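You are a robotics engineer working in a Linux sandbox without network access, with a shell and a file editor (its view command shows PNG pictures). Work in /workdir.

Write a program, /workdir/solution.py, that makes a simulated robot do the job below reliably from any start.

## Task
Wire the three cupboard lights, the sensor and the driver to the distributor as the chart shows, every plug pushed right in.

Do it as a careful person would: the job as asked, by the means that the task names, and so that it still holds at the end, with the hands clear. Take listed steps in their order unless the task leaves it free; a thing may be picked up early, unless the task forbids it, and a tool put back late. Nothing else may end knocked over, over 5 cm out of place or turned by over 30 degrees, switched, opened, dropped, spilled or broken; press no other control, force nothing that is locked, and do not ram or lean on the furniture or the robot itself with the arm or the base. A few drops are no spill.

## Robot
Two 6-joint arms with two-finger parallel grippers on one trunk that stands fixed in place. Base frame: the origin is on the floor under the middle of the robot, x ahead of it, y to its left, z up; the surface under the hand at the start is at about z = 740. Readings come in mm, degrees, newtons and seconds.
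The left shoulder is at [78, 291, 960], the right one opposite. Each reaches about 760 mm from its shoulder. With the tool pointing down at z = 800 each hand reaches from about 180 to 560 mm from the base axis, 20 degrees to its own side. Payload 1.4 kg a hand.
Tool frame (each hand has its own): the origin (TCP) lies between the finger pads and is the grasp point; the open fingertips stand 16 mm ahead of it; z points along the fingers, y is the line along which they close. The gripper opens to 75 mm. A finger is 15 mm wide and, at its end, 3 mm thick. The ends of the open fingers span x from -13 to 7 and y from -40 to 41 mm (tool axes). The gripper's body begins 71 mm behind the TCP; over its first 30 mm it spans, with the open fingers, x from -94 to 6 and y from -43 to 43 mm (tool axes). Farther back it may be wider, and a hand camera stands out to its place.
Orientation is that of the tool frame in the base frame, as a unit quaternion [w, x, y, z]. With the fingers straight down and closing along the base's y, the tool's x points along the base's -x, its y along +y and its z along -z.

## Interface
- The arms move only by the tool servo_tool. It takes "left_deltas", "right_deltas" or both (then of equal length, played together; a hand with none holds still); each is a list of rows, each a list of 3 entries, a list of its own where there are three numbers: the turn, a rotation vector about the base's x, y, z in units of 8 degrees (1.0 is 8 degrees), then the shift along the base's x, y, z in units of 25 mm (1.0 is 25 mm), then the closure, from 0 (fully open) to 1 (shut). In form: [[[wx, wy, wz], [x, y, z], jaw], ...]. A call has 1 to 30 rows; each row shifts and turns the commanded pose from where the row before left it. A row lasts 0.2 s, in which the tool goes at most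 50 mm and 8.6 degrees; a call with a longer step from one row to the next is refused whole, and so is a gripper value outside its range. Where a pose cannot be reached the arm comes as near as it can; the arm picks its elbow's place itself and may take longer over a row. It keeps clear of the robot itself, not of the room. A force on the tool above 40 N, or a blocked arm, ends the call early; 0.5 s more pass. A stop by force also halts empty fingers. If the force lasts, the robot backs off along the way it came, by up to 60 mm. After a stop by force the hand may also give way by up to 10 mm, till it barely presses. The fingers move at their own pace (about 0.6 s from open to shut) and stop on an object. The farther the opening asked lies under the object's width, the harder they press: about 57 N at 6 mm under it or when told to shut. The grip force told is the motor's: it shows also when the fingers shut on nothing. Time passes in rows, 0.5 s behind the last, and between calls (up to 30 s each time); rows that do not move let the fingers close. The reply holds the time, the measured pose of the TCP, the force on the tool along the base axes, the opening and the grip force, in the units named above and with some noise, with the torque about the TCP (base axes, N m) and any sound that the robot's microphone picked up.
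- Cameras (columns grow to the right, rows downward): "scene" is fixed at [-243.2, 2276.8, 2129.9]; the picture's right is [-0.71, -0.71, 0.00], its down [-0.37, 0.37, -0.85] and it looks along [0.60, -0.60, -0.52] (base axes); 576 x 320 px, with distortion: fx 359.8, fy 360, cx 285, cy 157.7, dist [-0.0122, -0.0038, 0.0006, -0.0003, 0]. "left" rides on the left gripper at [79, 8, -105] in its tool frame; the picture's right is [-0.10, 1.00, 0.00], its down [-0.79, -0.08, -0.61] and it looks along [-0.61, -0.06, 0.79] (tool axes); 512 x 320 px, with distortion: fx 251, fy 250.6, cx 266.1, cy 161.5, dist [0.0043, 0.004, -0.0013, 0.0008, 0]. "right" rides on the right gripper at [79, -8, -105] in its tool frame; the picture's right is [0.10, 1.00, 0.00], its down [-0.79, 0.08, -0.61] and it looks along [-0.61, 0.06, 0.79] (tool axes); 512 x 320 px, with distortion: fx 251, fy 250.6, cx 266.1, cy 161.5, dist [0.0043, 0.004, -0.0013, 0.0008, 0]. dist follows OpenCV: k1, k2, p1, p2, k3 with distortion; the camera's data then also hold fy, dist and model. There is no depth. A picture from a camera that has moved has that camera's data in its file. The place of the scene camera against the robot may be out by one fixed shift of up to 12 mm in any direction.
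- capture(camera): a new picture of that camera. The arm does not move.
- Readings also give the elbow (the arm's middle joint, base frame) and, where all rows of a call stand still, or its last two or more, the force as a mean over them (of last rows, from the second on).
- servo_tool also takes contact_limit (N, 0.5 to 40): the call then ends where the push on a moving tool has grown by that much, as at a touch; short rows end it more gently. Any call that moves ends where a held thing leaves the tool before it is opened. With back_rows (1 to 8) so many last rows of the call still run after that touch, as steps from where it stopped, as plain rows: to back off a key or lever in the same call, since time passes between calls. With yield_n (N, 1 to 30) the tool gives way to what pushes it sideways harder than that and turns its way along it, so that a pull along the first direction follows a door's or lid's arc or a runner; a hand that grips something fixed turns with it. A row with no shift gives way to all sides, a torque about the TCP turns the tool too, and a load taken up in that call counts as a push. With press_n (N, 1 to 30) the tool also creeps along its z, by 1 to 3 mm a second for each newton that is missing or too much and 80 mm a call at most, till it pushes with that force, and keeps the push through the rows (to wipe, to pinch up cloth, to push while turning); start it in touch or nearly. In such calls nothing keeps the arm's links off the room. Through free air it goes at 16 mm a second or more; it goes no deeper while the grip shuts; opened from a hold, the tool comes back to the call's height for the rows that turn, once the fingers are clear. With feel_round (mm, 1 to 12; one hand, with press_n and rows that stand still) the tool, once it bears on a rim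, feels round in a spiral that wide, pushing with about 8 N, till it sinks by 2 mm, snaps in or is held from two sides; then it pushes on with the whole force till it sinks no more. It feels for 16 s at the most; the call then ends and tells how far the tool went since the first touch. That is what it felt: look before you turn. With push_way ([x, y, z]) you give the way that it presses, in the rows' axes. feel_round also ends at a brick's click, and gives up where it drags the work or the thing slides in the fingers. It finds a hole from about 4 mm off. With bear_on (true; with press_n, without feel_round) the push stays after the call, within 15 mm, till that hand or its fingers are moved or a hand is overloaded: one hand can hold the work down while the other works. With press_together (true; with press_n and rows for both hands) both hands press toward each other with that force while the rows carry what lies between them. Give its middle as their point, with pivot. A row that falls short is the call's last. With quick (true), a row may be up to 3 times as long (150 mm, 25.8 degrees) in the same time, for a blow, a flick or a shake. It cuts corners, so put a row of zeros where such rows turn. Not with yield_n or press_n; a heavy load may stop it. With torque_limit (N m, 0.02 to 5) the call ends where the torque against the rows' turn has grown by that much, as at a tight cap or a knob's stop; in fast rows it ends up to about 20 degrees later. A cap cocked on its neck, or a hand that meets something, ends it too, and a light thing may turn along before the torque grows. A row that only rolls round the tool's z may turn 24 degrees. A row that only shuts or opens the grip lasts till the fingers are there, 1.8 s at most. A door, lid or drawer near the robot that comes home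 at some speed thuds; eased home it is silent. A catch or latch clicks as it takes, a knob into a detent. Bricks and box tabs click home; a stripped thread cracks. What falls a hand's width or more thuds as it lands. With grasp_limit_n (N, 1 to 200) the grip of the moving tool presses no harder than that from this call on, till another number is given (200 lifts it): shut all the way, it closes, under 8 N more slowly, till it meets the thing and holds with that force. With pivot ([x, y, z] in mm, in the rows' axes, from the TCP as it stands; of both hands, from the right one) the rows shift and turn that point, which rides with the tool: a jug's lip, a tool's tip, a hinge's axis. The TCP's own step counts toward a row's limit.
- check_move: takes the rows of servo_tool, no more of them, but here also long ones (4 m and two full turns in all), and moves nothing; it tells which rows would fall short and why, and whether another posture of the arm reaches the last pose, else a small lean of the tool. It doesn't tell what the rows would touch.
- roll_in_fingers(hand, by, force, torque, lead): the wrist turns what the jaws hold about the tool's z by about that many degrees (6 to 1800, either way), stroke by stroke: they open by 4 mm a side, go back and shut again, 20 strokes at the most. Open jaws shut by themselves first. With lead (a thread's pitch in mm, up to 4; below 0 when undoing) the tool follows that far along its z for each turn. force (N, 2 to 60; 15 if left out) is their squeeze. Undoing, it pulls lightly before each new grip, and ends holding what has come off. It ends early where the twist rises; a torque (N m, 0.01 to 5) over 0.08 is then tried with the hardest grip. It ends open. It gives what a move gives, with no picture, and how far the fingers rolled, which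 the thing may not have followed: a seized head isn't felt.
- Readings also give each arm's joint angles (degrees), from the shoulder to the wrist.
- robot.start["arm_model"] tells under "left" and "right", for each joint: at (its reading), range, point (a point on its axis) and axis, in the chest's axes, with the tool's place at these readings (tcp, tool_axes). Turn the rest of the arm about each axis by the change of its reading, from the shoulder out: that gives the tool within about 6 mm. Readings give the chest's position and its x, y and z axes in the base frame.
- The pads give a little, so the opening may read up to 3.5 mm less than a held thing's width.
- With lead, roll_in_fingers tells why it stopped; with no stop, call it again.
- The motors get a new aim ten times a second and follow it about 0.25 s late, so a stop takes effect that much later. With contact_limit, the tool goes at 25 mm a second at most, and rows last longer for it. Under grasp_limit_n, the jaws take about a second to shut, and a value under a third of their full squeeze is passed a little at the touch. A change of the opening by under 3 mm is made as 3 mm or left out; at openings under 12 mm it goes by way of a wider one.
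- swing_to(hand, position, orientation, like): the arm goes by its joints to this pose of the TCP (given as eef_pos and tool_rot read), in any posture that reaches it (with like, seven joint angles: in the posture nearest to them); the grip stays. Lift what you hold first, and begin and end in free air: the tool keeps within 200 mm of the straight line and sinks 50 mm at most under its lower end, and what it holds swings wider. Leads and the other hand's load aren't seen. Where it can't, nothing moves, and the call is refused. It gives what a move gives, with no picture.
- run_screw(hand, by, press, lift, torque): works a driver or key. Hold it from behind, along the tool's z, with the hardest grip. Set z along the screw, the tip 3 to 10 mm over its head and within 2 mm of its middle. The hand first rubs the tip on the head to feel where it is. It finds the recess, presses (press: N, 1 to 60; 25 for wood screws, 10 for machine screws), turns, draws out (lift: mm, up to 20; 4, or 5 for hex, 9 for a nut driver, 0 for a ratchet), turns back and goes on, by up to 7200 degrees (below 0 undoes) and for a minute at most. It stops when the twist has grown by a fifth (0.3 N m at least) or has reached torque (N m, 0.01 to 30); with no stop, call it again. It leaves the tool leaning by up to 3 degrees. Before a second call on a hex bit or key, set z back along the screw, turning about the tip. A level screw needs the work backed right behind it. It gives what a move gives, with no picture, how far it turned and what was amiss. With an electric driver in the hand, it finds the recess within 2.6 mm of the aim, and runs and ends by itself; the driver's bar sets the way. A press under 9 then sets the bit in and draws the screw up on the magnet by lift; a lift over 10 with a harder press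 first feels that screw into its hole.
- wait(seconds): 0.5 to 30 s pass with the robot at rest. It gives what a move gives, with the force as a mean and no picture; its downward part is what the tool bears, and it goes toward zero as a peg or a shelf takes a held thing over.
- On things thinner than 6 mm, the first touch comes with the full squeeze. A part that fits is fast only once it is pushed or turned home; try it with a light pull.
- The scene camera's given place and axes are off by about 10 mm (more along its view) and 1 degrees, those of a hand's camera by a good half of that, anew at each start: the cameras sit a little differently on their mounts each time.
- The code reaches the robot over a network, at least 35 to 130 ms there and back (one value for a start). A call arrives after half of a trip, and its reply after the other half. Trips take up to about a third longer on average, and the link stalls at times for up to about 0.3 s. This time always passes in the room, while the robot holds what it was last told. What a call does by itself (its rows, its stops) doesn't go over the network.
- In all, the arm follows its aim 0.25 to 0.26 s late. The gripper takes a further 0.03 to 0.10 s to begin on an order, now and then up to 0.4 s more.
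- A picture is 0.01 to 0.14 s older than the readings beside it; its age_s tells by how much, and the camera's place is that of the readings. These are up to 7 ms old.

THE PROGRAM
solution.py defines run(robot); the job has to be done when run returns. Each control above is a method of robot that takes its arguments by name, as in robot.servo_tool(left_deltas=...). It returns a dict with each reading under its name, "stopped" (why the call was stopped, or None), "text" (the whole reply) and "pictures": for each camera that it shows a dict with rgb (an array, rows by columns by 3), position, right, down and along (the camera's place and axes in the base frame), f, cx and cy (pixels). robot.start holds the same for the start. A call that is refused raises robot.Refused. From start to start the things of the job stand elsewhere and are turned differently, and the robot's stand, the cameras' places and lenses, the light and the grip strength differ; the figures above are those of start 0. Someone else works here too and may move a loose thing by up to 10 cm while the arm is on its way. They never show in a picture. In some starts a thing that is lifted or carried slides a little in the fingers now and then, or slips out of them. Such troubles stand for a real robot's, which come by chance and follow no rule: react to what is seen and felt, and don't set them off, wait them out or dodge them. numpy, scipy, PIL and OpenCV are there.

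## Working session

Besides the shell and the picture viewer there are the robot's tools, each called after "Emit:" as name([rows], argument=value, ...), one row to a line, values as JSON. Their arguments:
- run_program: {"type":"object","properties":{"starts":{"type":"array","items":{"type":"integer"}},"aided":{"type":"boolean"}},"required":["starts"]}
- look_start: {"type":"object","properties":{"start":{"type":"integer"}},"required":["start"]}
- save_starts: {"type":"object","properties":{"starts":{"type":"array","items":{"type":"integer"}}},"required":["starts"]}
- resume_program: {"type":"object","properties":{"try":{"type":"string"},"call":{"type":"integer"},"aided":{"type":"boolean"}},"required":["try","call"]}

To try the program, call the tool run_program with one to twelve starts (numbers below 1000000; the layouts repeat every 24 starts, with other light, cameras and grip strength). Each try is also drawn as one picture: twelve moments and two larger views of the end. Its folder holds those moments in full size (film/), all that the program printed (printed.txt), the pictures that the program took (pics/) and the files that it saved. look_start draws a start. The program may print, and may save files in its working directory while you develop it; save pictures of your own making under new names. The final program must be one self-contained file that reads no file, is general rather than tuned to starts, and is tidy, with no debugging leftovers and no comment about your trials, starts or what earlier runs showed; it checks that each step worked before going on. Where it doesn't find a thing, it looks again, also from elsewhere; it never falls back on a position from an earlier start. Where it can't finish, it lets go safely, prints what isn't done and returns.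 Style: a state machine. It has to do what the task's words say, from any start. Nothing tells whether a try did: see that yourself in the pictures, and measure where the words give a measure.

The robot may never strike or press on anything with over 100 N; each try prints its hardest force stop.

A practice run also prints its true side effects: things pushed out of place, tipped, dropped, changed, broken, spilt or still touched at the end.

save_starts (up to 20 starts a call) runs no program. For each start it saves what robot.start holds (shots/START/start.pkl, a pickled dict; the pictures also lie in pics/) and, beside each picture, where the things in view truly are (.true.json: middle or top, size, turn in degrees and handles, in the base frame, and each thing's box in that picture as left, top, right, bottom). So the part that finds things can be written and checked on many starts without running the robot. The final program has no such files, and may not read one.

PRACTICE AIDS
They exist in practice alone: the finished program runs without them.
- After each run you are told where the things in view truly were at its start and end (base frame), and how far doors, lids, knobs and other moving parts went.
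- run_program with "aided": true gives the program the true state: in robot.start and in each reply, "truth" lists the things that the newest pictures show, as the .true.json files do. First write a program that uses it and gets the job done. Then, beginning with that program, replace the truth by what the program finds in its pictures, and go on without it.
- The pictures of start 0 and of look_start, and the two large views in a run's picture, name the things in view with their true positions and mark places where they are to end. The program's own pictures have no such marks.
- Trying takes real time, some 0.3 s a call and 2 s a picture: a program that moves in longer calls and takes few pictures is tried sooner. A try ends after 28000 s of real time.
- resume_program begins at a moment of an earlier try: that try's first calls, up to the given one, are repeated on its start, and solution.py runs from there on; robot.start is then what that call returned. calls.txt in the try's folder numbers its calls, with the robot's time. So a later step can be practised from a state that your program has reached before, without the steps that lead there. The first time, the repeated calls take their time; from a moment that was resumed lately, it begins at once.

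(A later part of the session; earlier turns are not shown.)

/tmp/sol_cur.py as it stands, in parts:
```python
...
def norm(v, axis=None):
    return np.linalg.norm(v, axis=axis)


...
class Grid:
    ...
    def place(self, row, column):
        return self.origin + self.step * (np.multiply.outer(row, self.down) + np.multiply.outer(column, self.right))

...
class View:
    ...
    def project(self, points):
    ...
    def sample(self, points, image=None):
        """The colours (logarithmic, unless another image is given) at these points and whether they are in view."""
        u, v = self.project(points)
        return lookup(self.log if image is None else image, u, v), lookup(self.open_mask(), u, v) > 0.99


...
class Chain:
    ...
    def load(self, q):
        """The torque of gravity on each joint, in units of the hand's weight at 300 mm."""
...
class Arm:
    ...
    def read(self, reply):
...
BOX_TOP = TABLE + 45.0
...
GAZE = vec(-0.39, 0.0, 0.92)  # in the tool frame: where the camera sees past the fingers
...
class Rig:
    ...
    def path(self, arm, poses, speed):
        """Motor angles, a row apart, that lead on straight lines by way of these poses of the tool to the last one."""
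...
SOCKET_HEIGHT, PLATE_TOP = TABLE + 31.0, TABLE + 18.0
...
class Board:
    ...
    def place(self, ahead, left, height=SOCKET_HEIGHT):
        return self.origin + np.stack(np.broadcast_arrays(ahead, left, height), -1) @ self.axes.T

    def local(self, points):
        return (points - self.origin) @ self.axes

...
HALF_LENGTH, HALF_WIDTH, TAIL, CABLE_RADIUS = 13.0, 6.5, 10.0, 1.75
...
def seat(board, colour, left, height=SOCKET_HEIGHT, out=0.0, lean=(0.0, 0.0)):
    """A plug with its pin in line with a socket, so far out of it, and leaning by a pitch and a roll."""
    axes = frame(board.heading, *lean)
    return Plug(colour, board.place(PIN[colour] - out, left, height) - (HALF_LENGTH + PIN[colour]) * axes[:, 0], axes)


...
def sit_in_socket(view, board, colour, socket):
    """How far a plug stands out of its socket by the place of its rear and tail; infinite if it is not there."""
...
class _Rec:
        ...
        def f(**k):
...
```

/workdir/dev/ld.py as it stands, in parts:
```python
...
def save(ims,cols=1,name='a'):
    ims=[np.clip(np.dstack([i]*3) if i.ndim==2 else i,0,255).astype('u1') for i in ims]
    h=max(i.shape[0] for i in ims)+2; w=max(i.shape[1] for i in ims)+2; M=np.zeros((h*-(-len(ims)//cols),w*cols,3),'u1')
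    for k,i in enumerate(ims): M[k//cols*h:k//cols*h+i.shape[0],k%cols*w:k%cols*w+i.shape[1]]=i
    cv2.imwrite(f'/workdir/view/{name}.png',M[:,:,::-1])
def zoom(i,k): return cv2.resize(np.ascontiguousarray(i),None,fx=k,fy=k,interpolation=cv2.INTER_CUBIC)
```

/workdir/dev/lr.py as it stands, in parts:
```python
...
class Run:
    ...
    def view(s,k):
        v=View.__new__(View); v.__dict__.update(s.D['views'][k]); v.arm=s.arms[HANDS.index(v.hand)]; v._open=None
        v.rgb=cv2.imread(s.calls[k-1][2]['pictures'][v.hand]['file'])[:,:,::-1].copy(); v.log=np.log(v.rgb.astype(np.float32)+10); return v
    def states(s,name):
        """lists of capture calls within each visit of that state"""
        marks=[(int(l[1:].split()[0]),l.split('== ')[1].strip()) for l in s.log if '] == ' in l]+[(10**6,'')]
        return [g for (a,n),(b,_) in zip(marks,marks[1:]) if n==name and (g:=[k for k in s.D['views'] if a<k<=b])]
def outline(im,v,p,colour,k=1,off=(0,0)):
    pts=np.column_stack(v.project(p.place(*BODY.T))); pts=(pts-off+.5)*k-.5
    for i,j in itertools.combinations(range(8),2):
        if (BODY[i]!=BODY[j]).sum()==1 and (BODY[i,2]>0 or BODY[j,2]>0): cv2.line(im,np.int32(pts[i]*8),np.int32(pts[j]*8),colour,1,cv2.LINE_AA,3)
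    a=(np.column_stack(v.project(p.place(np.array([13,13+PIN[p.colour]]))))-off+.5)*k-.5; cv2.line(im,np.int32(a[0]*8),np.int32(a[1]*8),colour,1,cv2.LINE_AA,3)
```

View /workdir/view/a.png

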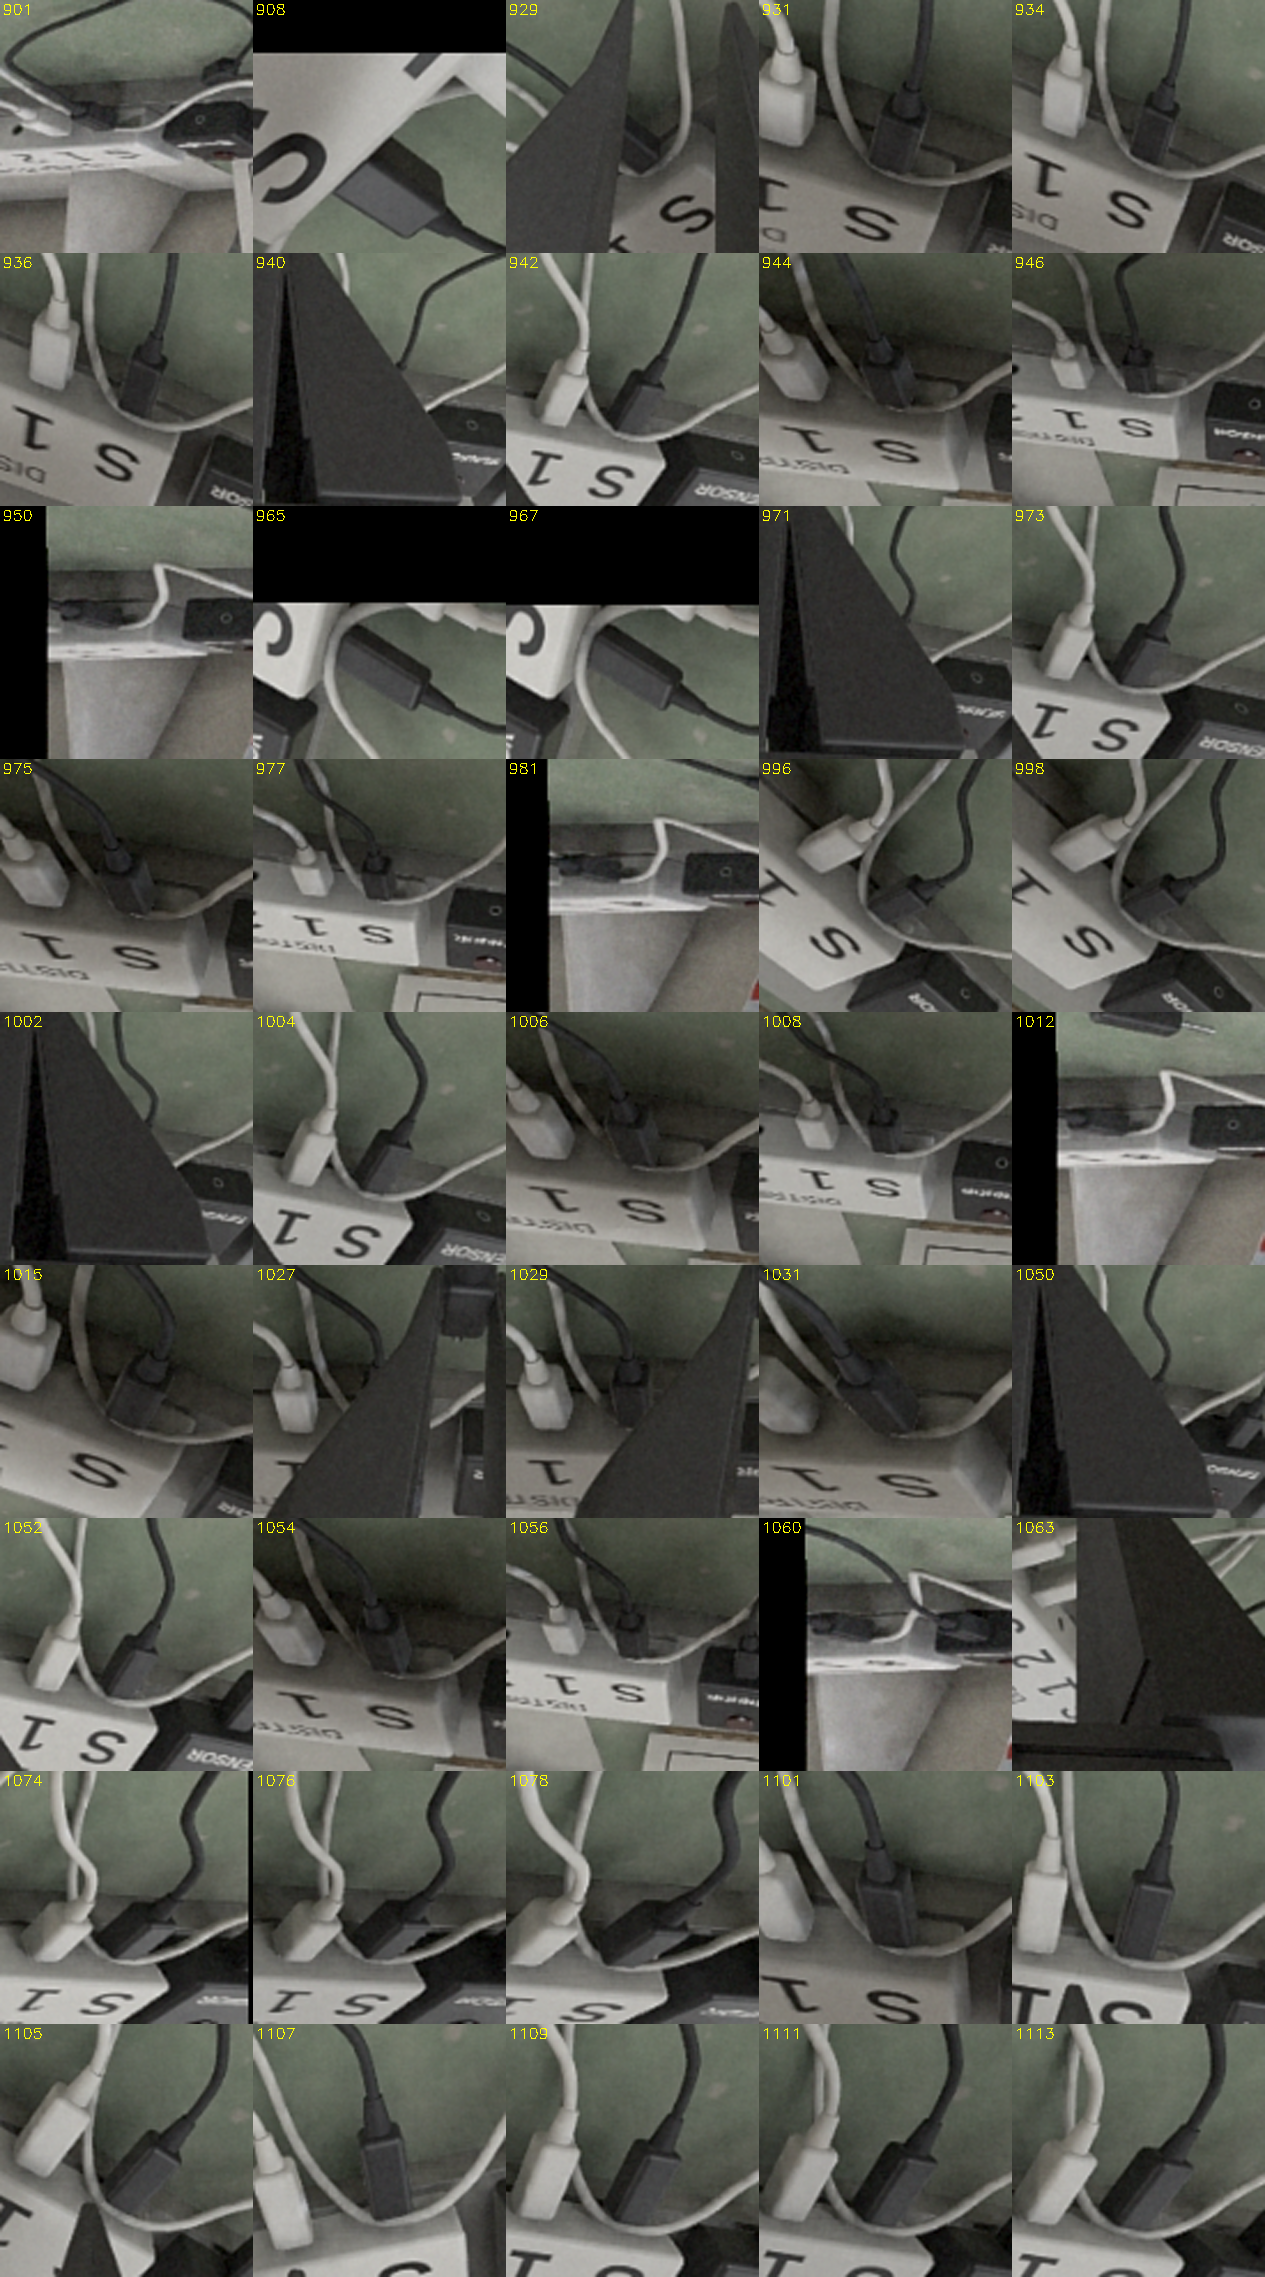

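```bash
cd /workdir; grep capture runs/060_start539/calls.txt | awk '$1>820 && $1<940 {printf "%s ", $1}'; python3 dev/zoom.py 060_start539 550 -256 771 0 0.62 4 860-931
```

```text
821 823 825 852 854 856 886 888 890 892 894 896 898 901 904 908 924 926 929 931 934 936 938 
```

View /workdir/view/a.png

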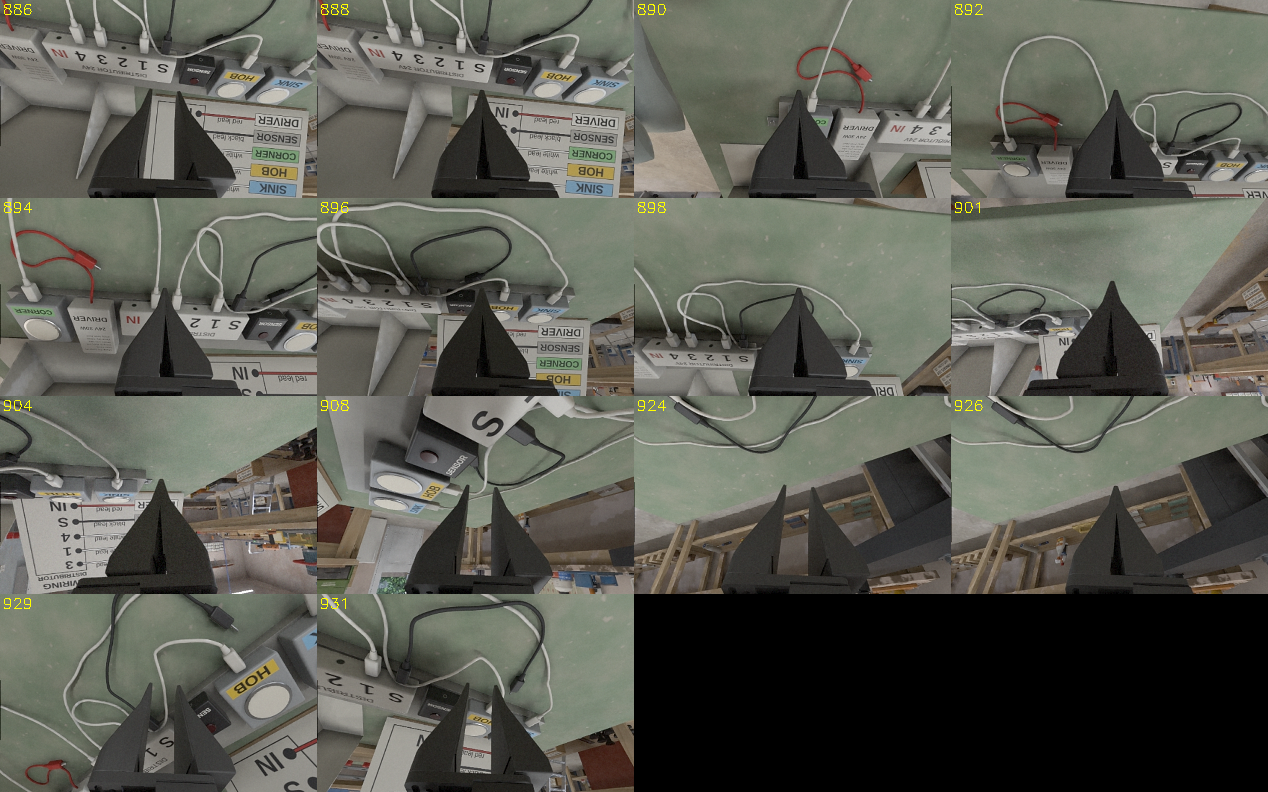

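```bash
cd /workdir; grep capture runs/060_start539/calls.txt | awk '$1>620 && $1<890 {printf "%s ", $1}'; python3 dev/zoom.py 060_start539 550 -256 771 0 0.62 4 690-790
```

```text
632 634 636 638 640 642 644 647 650 654 663 665 667 685 687 689 691 693 695 697 700 703 706 717 719 721 747 749 751 781 783 785 815 817 819 821 823 825 852 854 856 886 888 
```

View /workdir/view/a.png

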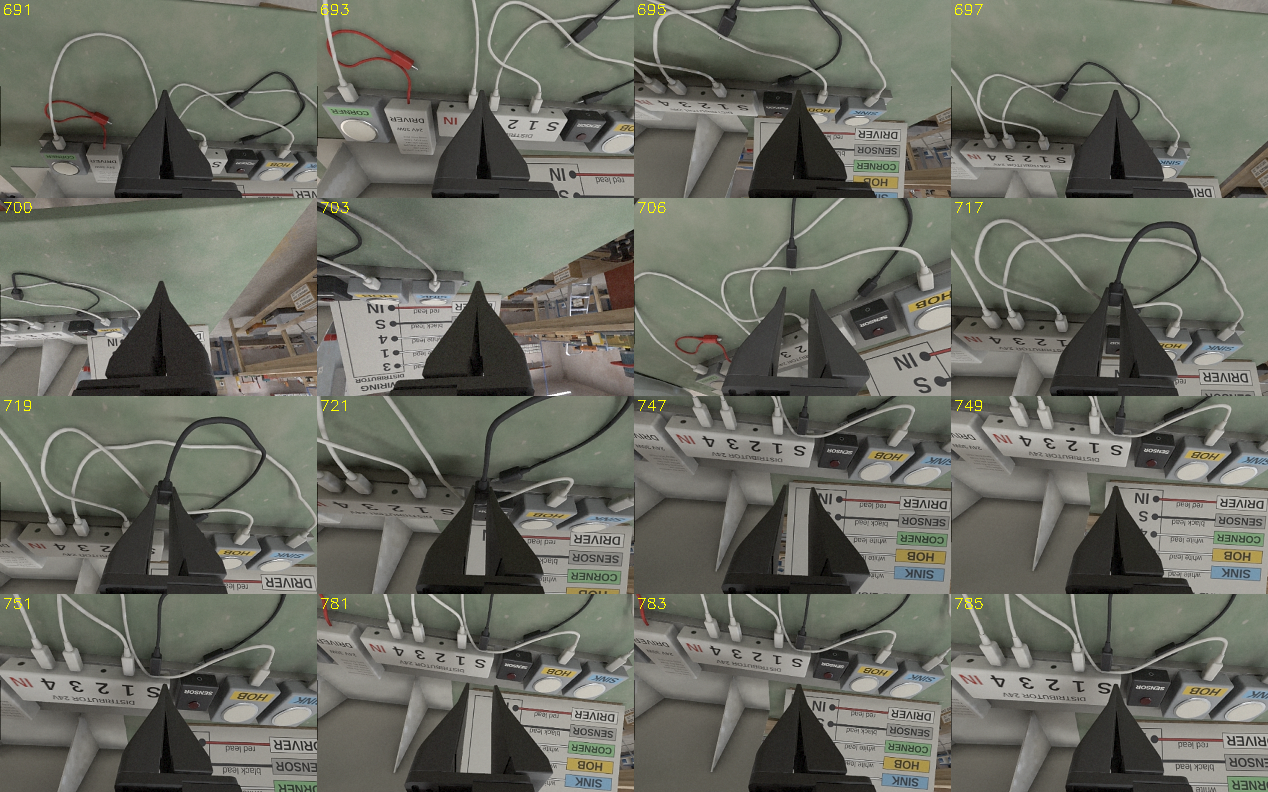

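```bash
cd /workdir; cat dev/lr.py; cat dev/fin.py; ls runs | awk -F_ '{print $1}' | uniq -c | tr '\n' ' '; ls runs/*/views.pkl | wc -l; df -h /workdir | tail -1; sed -n 1,140p src/e_board.py
```

```text
"""lr: R=Run(name): .board .arms .view(call) .groups() of consecutive scans"""
exec(open('/workdir/dev/ld.py').read())
import re
class Run:
    def __init__(s,name):
        s.d='/workdir/runs/'+name; s.name=name; s.start,s.calls=m._history(s.d); s.D=pickle.load(open(s.d+'/views.pkl','rb')); s.board=Board(*s.D['board'])
        s.arms=[Arm(s.start,h) for h in HANDS]
        for a in s.arms: a.__dict__.update(s.D['arms'][a.hand]); a.model=m._long(a.model)
        s.log=open(s.d+'/log.txt').read().splitlines()
    def view(s,k):
        v=View.__new__(View); v.__dict__.update(s.D['views'][k]); v.arm=s.arms[HANDS.index(v.hand)]; v._open=None
        v.rgb=cv2.imread(s.calls[k-1][2]['pictures'][v.hand]['file'])[:,:,::-1].copy(); v.log=np.log(v.rgb.astype(np.float32)+10); return v
    def states(s,name):
        """lists of capture calls within each visit of that state"""
        marks=[(int(l[1:].split()[0]),l.split('== ')[1].strip()) for l in s.log if '] == ' in l]+[(10**6,'')]
        return [g for (a,n),(b,_) in zip(marks,marks[1:]) if n==name and (g:=[k for k in s.D['views'] if a<k<=b])]
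def outline(im,v,p,colour,k=1,off=(0,0)):
    pts=np.column_stack(v.project(p.place(*BODY.T))); pts=(pts-off+.5)*k-.5
    for i,j in itertools.combinations(range(8),2):
        if (BODY[i]!=BODY[j]).sum()==1 and (BODY[i,2]>0 or BODY[j,2]>0): cv2.line(im,np.int32(pts[i]*8),np.int32(pts[j]*8),colour,1,cv2.LINE_AA,3)
    a=(np.column_stack(v.project(p.place(np.array([13,13+PIN[p.colour]]))))-off+.5)*k-.5; cv2.line(im,np.int32(a[0]*8),np.int32(a[1]*8),colour,1,cv2.LINE_AA,3)
"""fin.py PATTERN.. : left part of the last scan of each run"""
exec(open('/workdir/dev/lr.py').read())
import glob
out=[]; S=float(os.environ.get('S',1.25))
for d in sorted(sum((glob.glob('/workdir/runs/'+p) for p in sys.argv[1:]),[])):
    try:
        R=Run(os.path.basename(d)); g=R.states('SCAN')[-1]; V=[R.view(k) for k in g]
    except Exception as e: print(d,e); continue
    grid=R.board.plan(20.0,370.0,TABLE+6.0,(int(260/S),int(470/S)),S); im=np.exp(mosaic(V,grid.points(),sharpness=12.0)[0])-10
    im=np.ascontiguousarray(255*(im.clip(0,255)/255)**0.75).astype('u1'); cv2.putText(im,f"{R.name[-3:]} {g[-1]}",(2,im.shape[0]-4),0,.45,(255,255,0)); out.append(im)
save(out,int(os.environ.get('COLS',4)),os.environ.get('OUT','a'))
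      1 002       1 004       3 005       1 006       2 007      12 008       1 009       1 010       1 011       1 012       1 013       1 014       3 015       4 016      12 017       1 018      12 019       1 020       1 021       1 022       1 023       1 024      12 025       1 026       1 027      12 028       1 029      12 030       1 031      12 032      12 033       1 034       1 035       1 036       1 037       1 038      12 039       4 040       8 041       1 042       1 043       1 044       1 045       1 046       1 047       1 048       1 049       1 050       1 051       1 052      12 053      12 054       1 055       1 056       1 057      12 058      12 059      12 060 165
/dev/vda        252G   13G   69G  16% /
# ----------------------------------------------------------------------------------------------------------------
# The board. Its frame: ahead of the boxes' faces, to the left of the distributor's middle, and height
# ----------------------------------------------------------------------------------------------------------------

SOCKET_HEIGHT, PLATE_TOP = TABLE + 31.0, TABLE + 18.0
PLATE = (-4.0, -276.0, 344.0)  # front, right end, left end
LAMPS = (297.0, 213.0, -223.0)
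SENSOR, DRIVER = 139.0, -144.0
TERMINALS = {"S": 80.0, "1": 48.0, "2": 16.0, "3": -16.0, "4": -48.0, "IN": -80.0}
# Each box as (middle, width, depth, brightness).
BOXES = [(left, 70, 80, 0.55) for left in LAMPS] + [(SENSOR, 50, 50, -0.4), (0, 200, 56, 1.0), (DRIVER, 60, 110, 1.0)]
BACK_WALL = 112.0  # the chart and other tall things stand behind this


def mosaic(views, points, image_of=lambda view: view.log, sharpness=4.0, least=0.0):
    """What the views show at these points, the near and steep ones counting most, and how well each point is seen."""
    total, weights, best = 0.0, 1e-12, 0.0
    for view in views:
        values, seen = view.sample(points, image_of(view))
        offset = view.eye - points
        quality = seen * np.maximum(200.0 * offset[..., 2] / (offset ** 2).sum(-1), 0.0)
        weight = (quality > least) * quality ** sharpness
        total, weights, best = total + values * weight[..., None], weights + weight, np.maximum(best, quality)
    return (total / weights[..., None]).astype(np.float32), best


def colourfulness(log_rgb):
    return norm(log_rgb - log_rgb.mean(-1, keepdims=True), -1)


class Board:
    """Where the plate with the lamps, the sensor, the distributor and the driver lies."""

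    def __init__(self, origin, heading):
        self.origin, self.heading = vec(origin[:2], 0.0), heading

    @property
    def axes(self):
        return frame(self.heading)

    def place(self, ahead, left, height=SOCKET_HEIGHT):
        return self.origin + np.stack(np.broadcast_arrays(ahead, left, height), -1) @ self.axes.T

    def local(self, points):
        return (points - self.origin) @ self.axes

    def plan(self, ahead, left, height, shape, step=1.0):
        """A level raster, seen from the robot, that starts at this far left corner."""
        return Grid(self.place(ahead, left, height), -self.axes[:, 0], -self.axes[:, 1], shape, step)

    @staticmethod
    def pattern(step):
        """The tops of the boxes as (brightness, colourfulness), from 84 mm ahead and 340 mm left."""
        ahead, left = np.meshgrid(84 - np.arange(0, 88, step), 340 - np.arange(0, 604, step), indexing="ij")
        picture = np.zeros(ahead.shape + (2,), np.float32)
        picture[..., 0] = 0.3
        for middle, width, depth, brightness in BOXES:
            picture[(abs(left - middle) < width / 2) & (ahead > 0) & (ahead < depth), 0] = brightness
        for middle in LAMPS:
            picture[np.hypot(left - middle, ahead - 52) < 25, 0] = 1.1
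            picture[(abs(left - middle) < 28) & (abs(ahead - 12.5) < 8.5), 1] = 0.8
        return picture

    @classmethod
    def find(cls, views):
        """The board where the pattern of its boxes fits best, and how well it fits (1 at the most)."""
        best = (-1.0, cls((450.0, 0.0), 0.0))
        coarse, fine = (6.0, np.arange(-60, 61, 3.0), 400, 800), (2.0, np.arange(-3, 3.1, 0.5), 100, 360)
        for step, turns, depth, width in (coarse, fine):
            pattern, around = blur(cls.pattern(step), 0.7), best[1]
            for heading in around.heading + turns:
                grid = cls(around.origin, heading).plan(depth + 20, width + 30, BOX_TOP,
                                                        (int(2 * depth / step) - 2, int(2 * width / step)), step)
                colour, quality = mosaic(views, grid.points())
                picture = np.dstack([colour.mean(2), 2.0 * np.minimum(colourfulness(colour), 0.4)])
                picture[quality == 0] = np.median(picture[quality > 0], 0) if quality.any() else 0.0
                fits = np.nan_to_num(cv2.matchTemplate(blur(picture, 0.7), pattern, cv2.TM_CCOEFF_NORMED))
                row, column = np.unravel_index(fits.argmax(), fits.shape)
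                if fits.max() > best[0] or best[1] is around:
                    best = (fits.max(), cls(grid.place(row + 84 / step, column + 340 / step), heading))
        return best[1], best[0]

    def sight(self, view, left, reach):
        """Where the view shows the open socket that is expected here, as (left, height) on the faces, or None."""
        step, half = 0.5, int((reach + 7) / 0.5)
        offsets = step * np.arange(-half, half + 1)
        colour, seen = view.sample(self.place(0.0, left + offsets, SOCKET_HEIGHT + offsets[:, None]))
        grey = colour.mean(2)
        if left == SENSOR:  # a light ring on a black face, where the others are dark spots on a light one
            grey = -cv2.morphologyEx(blur(grey, 0.7), cv2.MORPH_CLOSE, disc(5))
        distance = np.hypot(offsets, offsets[:, None])
        usable = shrink(seen, 7) & (distance <= reach)
        if not usable.any():
            return None
        weight = seen.astype(np.float32)
        depth = np.where(usable, masked_blur(grey, weight, 7.0) - masked_blur(grey, weight, 2.5), -1.0)
        row, column = np.unravel_index(depth.argmax(), depth.shape)
        around = np.hypot(offsets - offsets[column], offsets[:, None] - offsets[row])
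        rim = grey[seen & (around > 4.5) & (around < 6.5)]
        contrast = np.median(rim) - grey[row, column]
        if contrast < 0.2 or np.percentile(rim, 90) - np.percentile(rim, 10) > 0.6 * contrast:
            return None
        mass = np.maximum(np.median(rim) - 0.4 * contrast - grey, 0.0) * (around < 5.0)
        if (mass[~shrink(seen, 1)] > 0).any():
            return None
        return np.array([left + (mass * offsets).sum() / mass.sum(),
                         SOCKET_HEIGHT + (mass * offsets[:, None]).sum() / mass.sum()])

    def sightings(self, view, sockets, reach):
        """(socket, where it is seen) for those of these sockets that the view shows near and square enough."""
        eye = self.local(view.eye)
        near = [left for left in sockets if 0.55 * norm(eye - [0, left, SOCKET_HEIGHT]) < -eye[0] < 290]
        return [(left, seen) for left in near if (seen := self.sight(view, left, reach)) is not None]

    def refine(self, views, sockets):
        """Moves the board to where its sockets are seen. Returns how many sightings agree."""
        agree = 0
        for reach in (8.0, 5.0, 3.0):
            rows, errors = [], []
            for view in views:
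                eye = self.local(view.eye)
                for left, seen in self.sightings(view, sockets, reach):
                    slope = (eye[1:] - seen) / -eye[0]
                    rows += [[slope[0], 1.0, -slope[0] * left, 0.0], [slope[1], 0.0, -slope[1] * left, 1.0]]
                    errors += list(seen - [left, SOCKET_HEIGHT])
            if len(errors) < 12:
                return 0
            rows, errors, weight = np.array(rows), np.array(errors), np.ones(len(errors))
            for _ in range(6):
                shift = np.linalg.solve(rows.T * weight @ rows + np.diag([0.01, 0.01, 500.0, 4.0]),
                                        rows.T * weight @ errors)
                weight = 1.0 / (1.0 + (errors - rows @ shift) ** 2)
            self.origin, self.heading = self.place(shift[0], shift[1], 0.0), self.heading + math.degrees(shift[2])
            agree = int((weight > 0.4).sum() // 2)
            note("board", self.origin, round(self.heading, 2), shift, len(errors) // 2, agree, (1.48 * np.median(abs(errors - rows @ shift))).round(2))  #DBG
        return agree

    def clearance(self, points):
        """How far each point is from the table, the board and the things behind it."""
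        ahead, left, height = np.moveaxis(self.local(points), -1, 0)
```

```bash
cd /workdir; cat dev/ld.py; cat > dev/t70.py <<'EOF'
"""t70: cache paint patches of all plugs in the final VERIFY views"""
exec(open('/workdir/dev/lr.py').read())
import glob
ENDS=[(297.,WHITE),(213.,WHITE),(139.,BLACK),(80.,BLACK),(48.,WHITE),(-16.,WHITE),(-48.,WHITE),(-80.,RED),(-223.,WHITE)]
data={}
for d in sorted(sum((glob.glob('/workdir/runs/'+p+'_*') for p in ('030','032','033','040','041','053','054','058')),[])):
    try:
        R=Run(os.path.basename(d)); g=R.states('VERIFY')[-1]
    except Exception as e: print(d,e); continue
    if len(g)<8: print(d,len(g)); continue
    rows=[]
    for k in g:
        v=R.view(k); eye=R.board.local(v.eye)
        for s,c in ENDS:
            if abs(eye[1]-s)<130:
                o=sit_in_socket(v,R.board,c,s)
                rows.append((k,s,c,o,eye))
    data[R.name]=rows
pickle.dump(data,open('/workdir/dev/t70.pkl','wb')); print(len(data))
EOF
time python3 dev/t70.py 2>&1 | grep -v "in socket" | tail -12
```

```text
import sys; sys.path.insert(0,'/workdir/dev')
from rp import *
import time,json
m=module(); globals().update({k:v for k,v in m.__dict__.items() if not k.startswith('_')})
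def load(s):
    D=pickle.load(open(f'/workdir/dev/D{s}.pkl','rb'))
    for v in D['V']: v.log=np.log(v.rgb.astype(np.float32)+10)
    return D['V'],D['board'],D['arms']
def save(ims,cols=1,name='a'):
    ims=[np.clip(np.dstack([i]*3) if i.ndim==2 else i,0,255).astype('u1') for i in ims]
    h=max(i.shape[0] for i in ims)+2; w=max(i.shape[1] for i in ims)+2; M=np.zeros((h*-(-len(ims)//cols),w*cols,3),'u1')
    for k,i in enumerate(ims): M[k//cols*h:k//cols*h+i.shape[0],k%cols*w:k%cols*w+i.shape[1]]=i
    cv2.imwrite(f'/workdir/view/{name}.png',M[:,:,::-1])
def zoom(i,k): return cv2.resize(np.ascontiguousarray(i),None,fx=k,fy=k,interpolation=cv2.INTER_CUBIC)
/workdir/runs/030_start145 [Errno 2] No such file or directory: '/workdir/runs/030_start145/calls.pkl'
/workdir/runs/030_start146 list index out of range
/workdir/runs/032_start203 list index out of range
/workdir/runs/040_start275 list index out of range
/workdir/runs/040_start347 list index out of range
/workdir/runs/053_start263 list index out of range
/workdir/runs/054_start266 list index out of range
77
real	1m24.625s
user	1m14.547s
sys	0m10.807s
```

```bash
cd /workdir; cat > dev/t71.py <<'EOF'
import pickle,numpy as np,collections
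np.set_printoptions(precision=1,suppress=True,linewidth=200)
D=pickle.load(open('/workdir/dev/t70.pkl','rb'))
S=[297.,213.,139.,80.,48.,-16.,-48.,-80.,-223.]
# bias by obliquity
by=collections.defaultdict(list)
for n,rows in D.items():
    for k,s,c,o,e in rows:
        by[c,int(round((e[1]-s)/30))].append(o)
for key in sorted(by):
    v=np.array(by[key]); f=np.isfinite(v); v=v[f]
    if len(v)>5: print(key,len(f),'found',f.mean().round(2),'med',np.median(v),'mad',1.48*np.median(abs(v-np.median(v))),np.percentile(v,[2,10,90,98]))
res={}
for n,rows in D.items():
    ks=sorted({r[0] for r in rows}); M=np.full((len(ks),9),np.nan)
    for k,s,c,o,e in rows:
        if np.isfinite(o) and abs(e[1]-s)<100: M[ks.index(k),S.index(s)]=o
    res[n]=np.nanmedian(M,0)
A=np.array(list(res.values())); print(np.nanmedian(A,0)); print(np.nanstd(A,0)); 
for n,r in res.items():
    if np.nanmax(r)>1.4 or n[-3:] in('164','212','253','443'): print(n,r)
EOF
python3 dev/t71.py 2>/dev/null
```

```text
('black', -4) 67 found 0.97 med 2.5 mad 0.74 [-1.5  0.5  3.8  5.4]
('black', -3) 140 found 1.0 med 1.0 mad 2.2199999999999998 [-3.  -1.   3.   4.1]
('black', -2) 78 found 1.0 med -0.5 mad 0.74 [-4.4 -2.   0.1  1.2]
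('black', -1) 82 found 1.0 med -0.5 mad 1.1099999999999999 [-7.5 -1.5  2.   2.5]
('black', 0) 152 found 1.0 med -0.5 mad 0.74 [-9.  -1.9  0.5  2. ]
('black', 1) 16 found 0.69 med -2.0 mad 5.18 [-9.8 -9.   2.5  2.9]
('black', 2) 131 found 0.98 med 0.0 mad 0.74 [-5.9 -1.5  1.   2.4]
('black', 3) 28 found 0.79 med -0.5 mad 0.74 [-1.8 -1.   0.5  1.6]
('black', 4) 24 found 0.96 med 4.0 mad 1.48 [0.7 1.  5.5 6.5]
('red', 0) 73 found 1.0 med 0.0 mad 0.74 [-3.5 -1.5  1.   2.5]
('red', 1) 74 found 0.99 med 0.0 mad 0.74 [-1.5 -1.   1.   3.3]
('red', 2) 77 found 0.99 med 1.5 mad 0.74 [-0.5  0.   3.   3.8]
('red', 3) 10 found 1.0 med 2.0 mad 0.74 [1.1 1.4 4.  4. ]
('red', 4) 58 found 1.0 med 5.0 mad 0.74 [1.6 3.4 6.5 7.4]
('white', -4) 92 found 0.97 med 3.0 mad 2.96 [-4.6 -3.5  5.5 10.7]
('white', -3) 170 found 0.99 med -2.0 mad 1.48 [-4.5 -3.5  3.  10.8]
('white', -2) 207 found 1.0 med -1.5 mad 1.48 [-5.  -3.   1.   2.4]
('white', -1) 166 found 0.98 med -1.5 mad 0.74 [-10.  -3.   0.   1.]
('white', 0) 443 found 1.0 med -0.5 mad 0.74 [-3.  -1.5  1.   2. ]
('white', 1) 151 found 1.0 med 0.5 mad 0.74 [-2.5 -1.   2.   2.5]
('white', 2) 89 found 1.0 med 2.0 mad 1.48 [-2.   0.   3.5  5.6]
('white', 3) 279 found 0.98 med 4.0 mad 2.2199999999999998 [0.  1.  6.5 7.8]
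('white', 4) 93 found 0.92 med 5.5 mad 1.48 [2.  3.  6.8 9.4]
[-2.  -0.5 -0.5  0.   1.   0.   0.2  0.5  0. ]
[0.7 1.6 1.  0.7 1.3 1.1 0.8 1.1 0.8]
030_start148 [-2.5  1.5 -0.2  0.2  0.5 -0.5 -0.5  2.5  0. ]
030_start157 [-2.2 -1.5 -1.  -1.  -1.  -3.  -0.8  4.   0. ]
030_start160 [-2.5 -2.  -0.5 -0.5  2.2  0.   0.5  0.5 -0.5]
030_start161 [-1.5  0.5 -1.   0.   1.5  0.5 -0.2  1.   0. ]
030_start164 [-1.5 -0.5 -0.5 -0.2 -0.8  0.   0.   1.   0.5]
030_start167 [-1.8 -0.5 -0.2  0.8  1.  -0.5  0.2  2.5  0.5]
032_start193 [-1.2  0.5  0.   0.  -0.5  1.   0.2  0.5  1.5]
032_start195 [-1.   0.   0.   1.   1.5  1.   0.5  0.   0.5]
032_start196 [-2.   0.5 -0.2  1.2  1.5  0.5  0.5  0.   1.5]
032_start198 [-2.   0.5  0.   0.   2.5  0.8  1.   1.   1. ]
032_start209 [-2.2 -1.  -1.  -0.5  1.5  0.  -0.2  0.5 -0.5]
032_start211 [-1.8  0.   0.   0.2  1.5  0.   0.5  0.  -1.5]
032_start212 [-2.5 -0.5 -0.2  0.   0.8 -1.   0.   4.   1. ]
033_start221 [-2.  -0.5 -0.5  0.5  0.5 -0.5  0.2  2.   0.5]
033_start225 [-2.   0.5  1.2  1.8  1.5  0.5  0.5  0.   0.5]
033_start227 [ nan -1.5 -1.5 -0.5  3.  -2.  -1.2 -1.5 -1.5]
033_start229 [-2.2 -1.  -1.   0.  -0.8  0.   0.2  1.   2. ]
033_start232 [-2.  -1.  -0.8 -0.5  2.2 -1.  -2.5 -0.5  0.5]
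033_start237 [-2.8 -2.  -0.8  0.   1.5 -0.5 -0.2  0.   0.5]
041_start253 [-2.2 -1.5 -0.8  0.2 -3.5 -1.8 -2.5  1.5  0. ]
041_start443 [ nan -6.2 -2.5 -1.2 -0.2  0.5  0.5  0.   0. ]
053_start257 [-1.8 -1.  -0.5  0.   1.5  0.  -1.   0.5 -0.5]
053_start258 [-1.2  0.5 -0.2 -0.5  2.5  1.   1.   0.   1. ]
053_start259 [-2.2 -0.5 -0.5 -0.5  0.5 -0.5  1.5  0.5 -2. ]
053_start260 [-1.5  0.  -0.2  0.   2.   0.   0.2  0.   0. ]
053_start262 [-1.8  0.5  0.   0.8  1.5  1.   1.5  1.   1. ]
053_start265 [-1.5  0.   0.2  0.5  1.5  0.   0.5  0.  -0.5]
054_start267 [-1.8  0.  -0.5  1.5  1.   0.5 -0.5 -0.5 -1. ]
054_start268 [-2.  -0.5  1.5  1.5  3.   1.2  0.   1.  -0.5]
054_start269 [-1.5 -0.5  0.   0.5  2.5 -1.   0.   0.5  0.5]
054_start270 [-1.8  0.   0.   0.   2.  -0.8  0.   0.5  0. ]
054_start271 [-2.2 -1.  -1.  -0.8  0.5  2.   1.   0.5  0. ]
054_start272 [-1.5 -0.5  0.5  0.   2.   0.5  0.5  1.5  0. ]
054_start273 [-1.   1.  -0.2  1.2  2.   1.   0.8  0.5  1. ]
054_start284 [-1.5 -0.5  0.5  0.2  2.   0.5  0.8  1.   0.5]
054_start287 [-1.5  0.  -0.5  0.2  2.   0.   0.2  0.5  1. ]
058_start276 [-2.5 -0.5 -0.8 -0.5  1.5 -2.  -2.5 -2.5 -1. ]
058_start278 [-2.5 -0.5 -0.5 -0.2  1.5  0.   1.2  1.   0.5]
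058_start279 [-1.8 -1.  -1.2 -0.2  0.8 -0.2  0.5  1.5 -1. ]
058_start281 [-2.2 -0.5 -1.2 -0.5  2.8  0.5  1.2 -0.5  0. ]
058_start282 [-1.5 -0.5 -1.   0.2  1.5  0.   0.2  0.  -0.5]
058_start283 [-1.5  0.  -1.   0.   1.2  1.   1.5  0.5 -0.5]
058_start286 [-2.  -0.5  0.   0.  -0.5  1.5  0.8  1.   0. ]
```

```bash
cd /workdir; cat > dev/t72.py <<'EOF'
"""t72 RUN:socket ...: head-on VERIFY view of that socket, with the model outline"""
exec(open('/workdir/dev/lr.py').read())
COL={297.:WHITE,213.:WHITE,139.:BLACK,80.:BLACK,48.:WHITE,-16.:WHITE,-48.:WHITE,-80.:RED,-223.:WHITE}
out=[]
for a in sys.argv[1:]:
    n,s=a.split(':'); s=float(s); R=Run(n[:3]+'_start'+n[4:]); g=R.states('VERIFY')[-1]
    V=[(k,R.view(k)) for k in g]; k,v=min(V,key=lambda kv:abs(R.board.local(kv[1].eye)[1]-s))
    p=seat(R.board,COL[s],s); u,w=[int(x) for x in v.project(p.centre)]
    im=cv2.copyMakeBorder(v.rgb,100,100,100,100,0)[w+100-42:w+100+42,u+100-42:u+100+42]
    im=np.ascontiguousarray((255*(zoom(im,3)/255.)**0.7).astype('u1'))
    if os.environ.get('O'): outline(im,v,p,(0,255,0),3,(u-42,w-42))
    cv2.putText(im,f"{a} {R.board.local(v.eye).round().astype(int).tolist()}",(2,12),0,.4,(255,255,0)); out.append(im)
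save(out,5)
EOF
python3 dev/t72.py 030_164:-80 032_212:-80 041_253:-80 041_443:80 041_443:139 030_157:-80 030_148:-80 030_167:-80 058_282:-80 058_282:80 054_268:48 058_281:48 033_227:48 058_282:139 058_282:297
```

```text
(no output)
```

View /workdir/view/a.png

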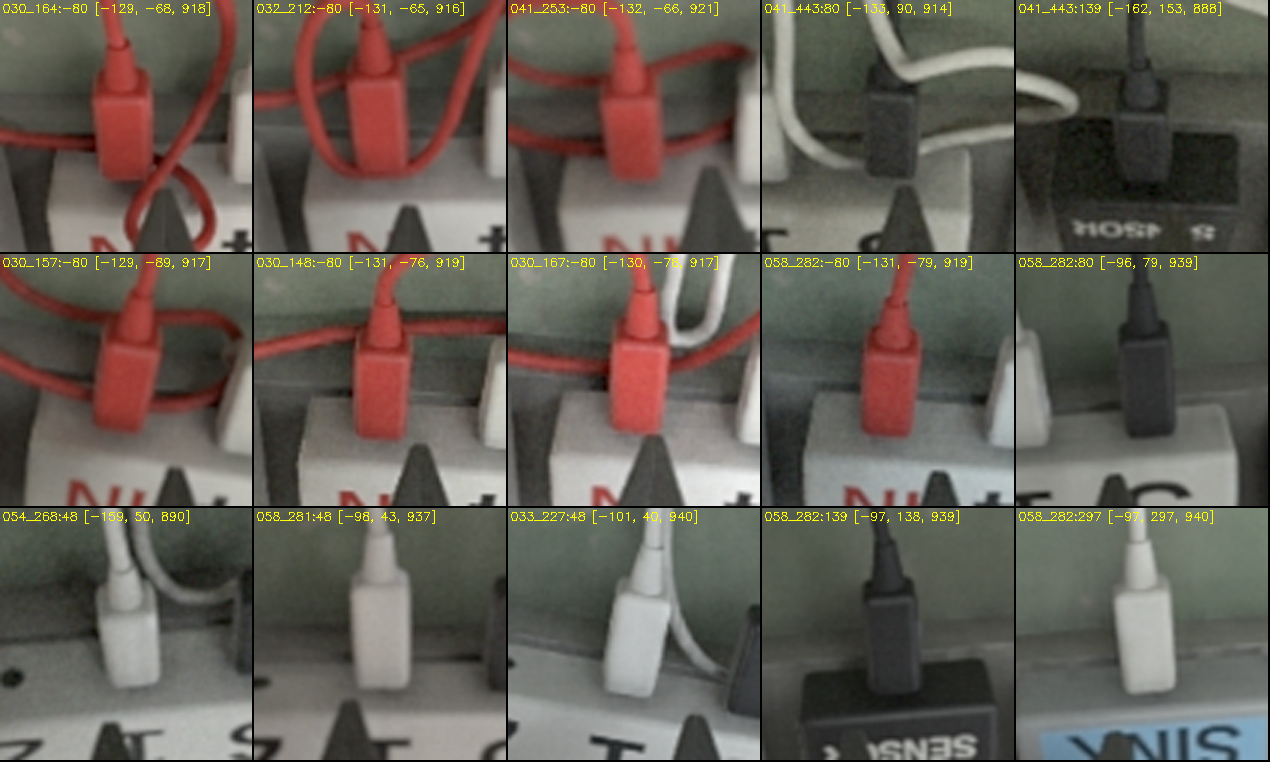

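```bash
cd /workdir; grep -n "BOX_TOP =\|BOX_TOP,.*=\|HALF_LENGTH,.*=\|^PIN\|^BODY" src/*.py | head; grep -n "def seat" -A8 src/*.py; grep -n "def sample" -A10 src/*.py; grep -n "def lookup" -A6 src/*.py; cat > dev/t73.py <<'EOF'
"""t73: cache edge patches in head-on VERIFY views"""
exec(open('/workdir/dev/lr.py').read())
import glob
ENDS=[(297.,WHITE),(213.,WHITE),(139.,BLACK),(80.,BLACK),(48.,WHITE),(-16.,WHITE),(-48.,WHITE),(-80.,RED),(-223.,WHITE)]
data=[]
A=np.arange(-44,14.01,0.25); L=np.arange(-24,24.1,1.0)
for d in sorted(sum((glob.glob('/workdir/runs/'+p+'_*') for p in ('030','032','033','040','041','053','054','058')),[])):
    try:
        R=Run(os.path.basename(d)); g=R.states('VERIFY')[-1]
    except Exception as e: continue
    if len(g)<8: continue
    V=[(k,R.view(k)) for k in g]
    for s,c in ENDS:
        p=R.board.place(-27.0,s)
        k,v=min(V,key=lambda kv:norm((p-kv[1].eye)/norm(p-kv[1].eye)-kv[1].tool@GAZE))
        a,sa=v.sample(R.board.place(A[:,None],s+L,SOCKET_HEIGHT+HALF_WIDTH)); b,sb=v.sample(R.board.place(A[:,None],s+L,BOX_TOP))
        data.append(dict(run=R.name,k=k,s=s,c=c,eye=R.board.local(v.eye),a=a.astype('f2'),sa=sa,b=b.astype('f2'),sb=sb,old=sit_in_socket(v,R.board,c,s)))
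pickle.dump(data,open('/workdir/dev/t73.pkl','wb')); print(len(data))
EOF
time python3 dev/t73.py 2>&1 | tail -1
cat > dev/t74.py <<'EOF'
exec(open('/workdir/dev/ld.py').read())
D=pickle.load(open('/workdir/dev/t73.pkl','rb')); out=[]
for key in 'ab':
  for s in (297.,213.,139.,80.,48.,-16.,-48.,-80.,-223.):
    E=[d for d in D if d['s']==s]; w=np.array([d['s'+key] for d in E])[...,None]; a=np.array([d[key] for d in E],'f4')
    im=np.exp((a*w).sum(0)/np.maximum(w.sum(0),1))-10; im=255*(im.clip(0)/255)**0.7
    im=cv2.resize(im.astype('f4'),None,fx=2.8,fy=1.4); r=int(176*1.4); im[r,:12]=(255,255,0); im[int(72*1.4),:12]=(255,255,0); out.append(im)
save(out,9)
EOF
python3 dev/t74.py
```

```text
src/c_calibration.py:6:BOX_TOP = TABLE + 45.0
src/g_leads.py:6:HALF_LENGTH, HALF_WIDTH, TAIL, CABLE_RADIUS = 13.0, 6.5, 10.0, 1.75
src/g_leads.py:7:PIN = {WHITE: 10.0, BLACK: 15.0, RED: 10.0}
src/g_leads.py:15:BODY = np.array(list(itertools.product((-HALF_LENGTH, HALF_LENGTH), *[(-HALF_WIDTH, HALF_WIDTH)] * 2)))
src/h_plans.py:11:BODY_HOLDS = (Hold("PICK", -3.0, 3.0, OPEN_GAP, 0.0), Hold("PICK", -7.0, 4.8, OPEN_GAP, 0.6),
src/h_plans.py:28:def seat(board, colour, left, height=SOCKET_HEIGHT, out=0.0, lean=(0.0, 0.0)):
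src/h_plans.py-29-    """A plug with its pin in line with a socket, so far out of it, and leaning by a pitch and a roll."""
src/h_plans.py-30-    axes = frame(board.heading, *lean)
src/h_plans.py-31-    return Plug(colour, board.place(PIN[colour] - out, left, height) - (HALF_LENGTH + PIN[colour]) * axes[:, 0], axes)
src/h_plans.py-32-
src/h_plans.py-33-
src/h_plans.py-34-class Grip:
src/h_plans.py-35-    """A way to hold a plug: the pose of an arm's tool in the plug's frame."""
src/h_plans.py-36-
--
src/j_wiring.py:63:    def seated(self):
src/j_wiring.py-64-        return [end for end in self.ends if end.socket is not None]
src/j_wiring.py-65-
src/j_wiring.py-66-    def unseat(self, end):
src/j_wiring.py-67-        print(f"A {end.colour} plug has come out of its socket.")
src/j_wiring.py-68-        note("OUT", end.socket)  #DBG
src/j_wiring.py-69-        end.plug, end.socket = Plug(end.colour, self.board.place(-60.0, end.socket, TABLE), np.eye(3)), None
src/j_wiring.py-70-        end.snapped, end.reseats = False, 0
src/j_wiring.py-71-
src/a_geometry.py:207:    def sample(self, points, image=None):
src/a_geometry.py-208-        """The colours (logarithmic, unless another image is given) at these points and whether they are in view."""
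src/a_geometry.py-209-        u, v = self.project(points)
src/a_geometry.py-210-        return lookup(self.log if image is None else image, u, v), lookup(self.open_mask(), u, v) > 0.99
src/a_geometry.py-211-
src/a_geometry.py-212-
src/a_geometry.py-213-def greenness(log_rgb):
src/a_geometry.py-214-    return log_rgb[..., 1] - 0.5 * (log_rgb[..., 0] + log_rgb[..., 2])
src/a_geometry.py:108:def lookup(image, u, v):
src/a_geometry.py-109-    """Bilinear samples of an image at any number of places."""
src/a_geometry.py-110-    shape, count = np.shape(u), np.size(u)
src/a_geometry.py-111-    padded = np.zeros((2, -(-count // 1024) * 1024), np.float32)
src/a_geometry.py-112-    padded[0, :count], padded[1, :count] = np.ravel(u), np.ravel(v)
src/a_geometry.py-113-    values = cv2.remap(image, *padded.reshape(2, -1, 1024), cv2.INTER_LINEAR, borderMode=cv2.BORDER_REPLICATE)
src/a_geometry.py-114-    return values.reshape((-1,) + image.shape[2:])[:count].reshape(shape + image.shape[2:])
693
real	0m25.289s
user	0m25.203s
sys	0m0.468s
```

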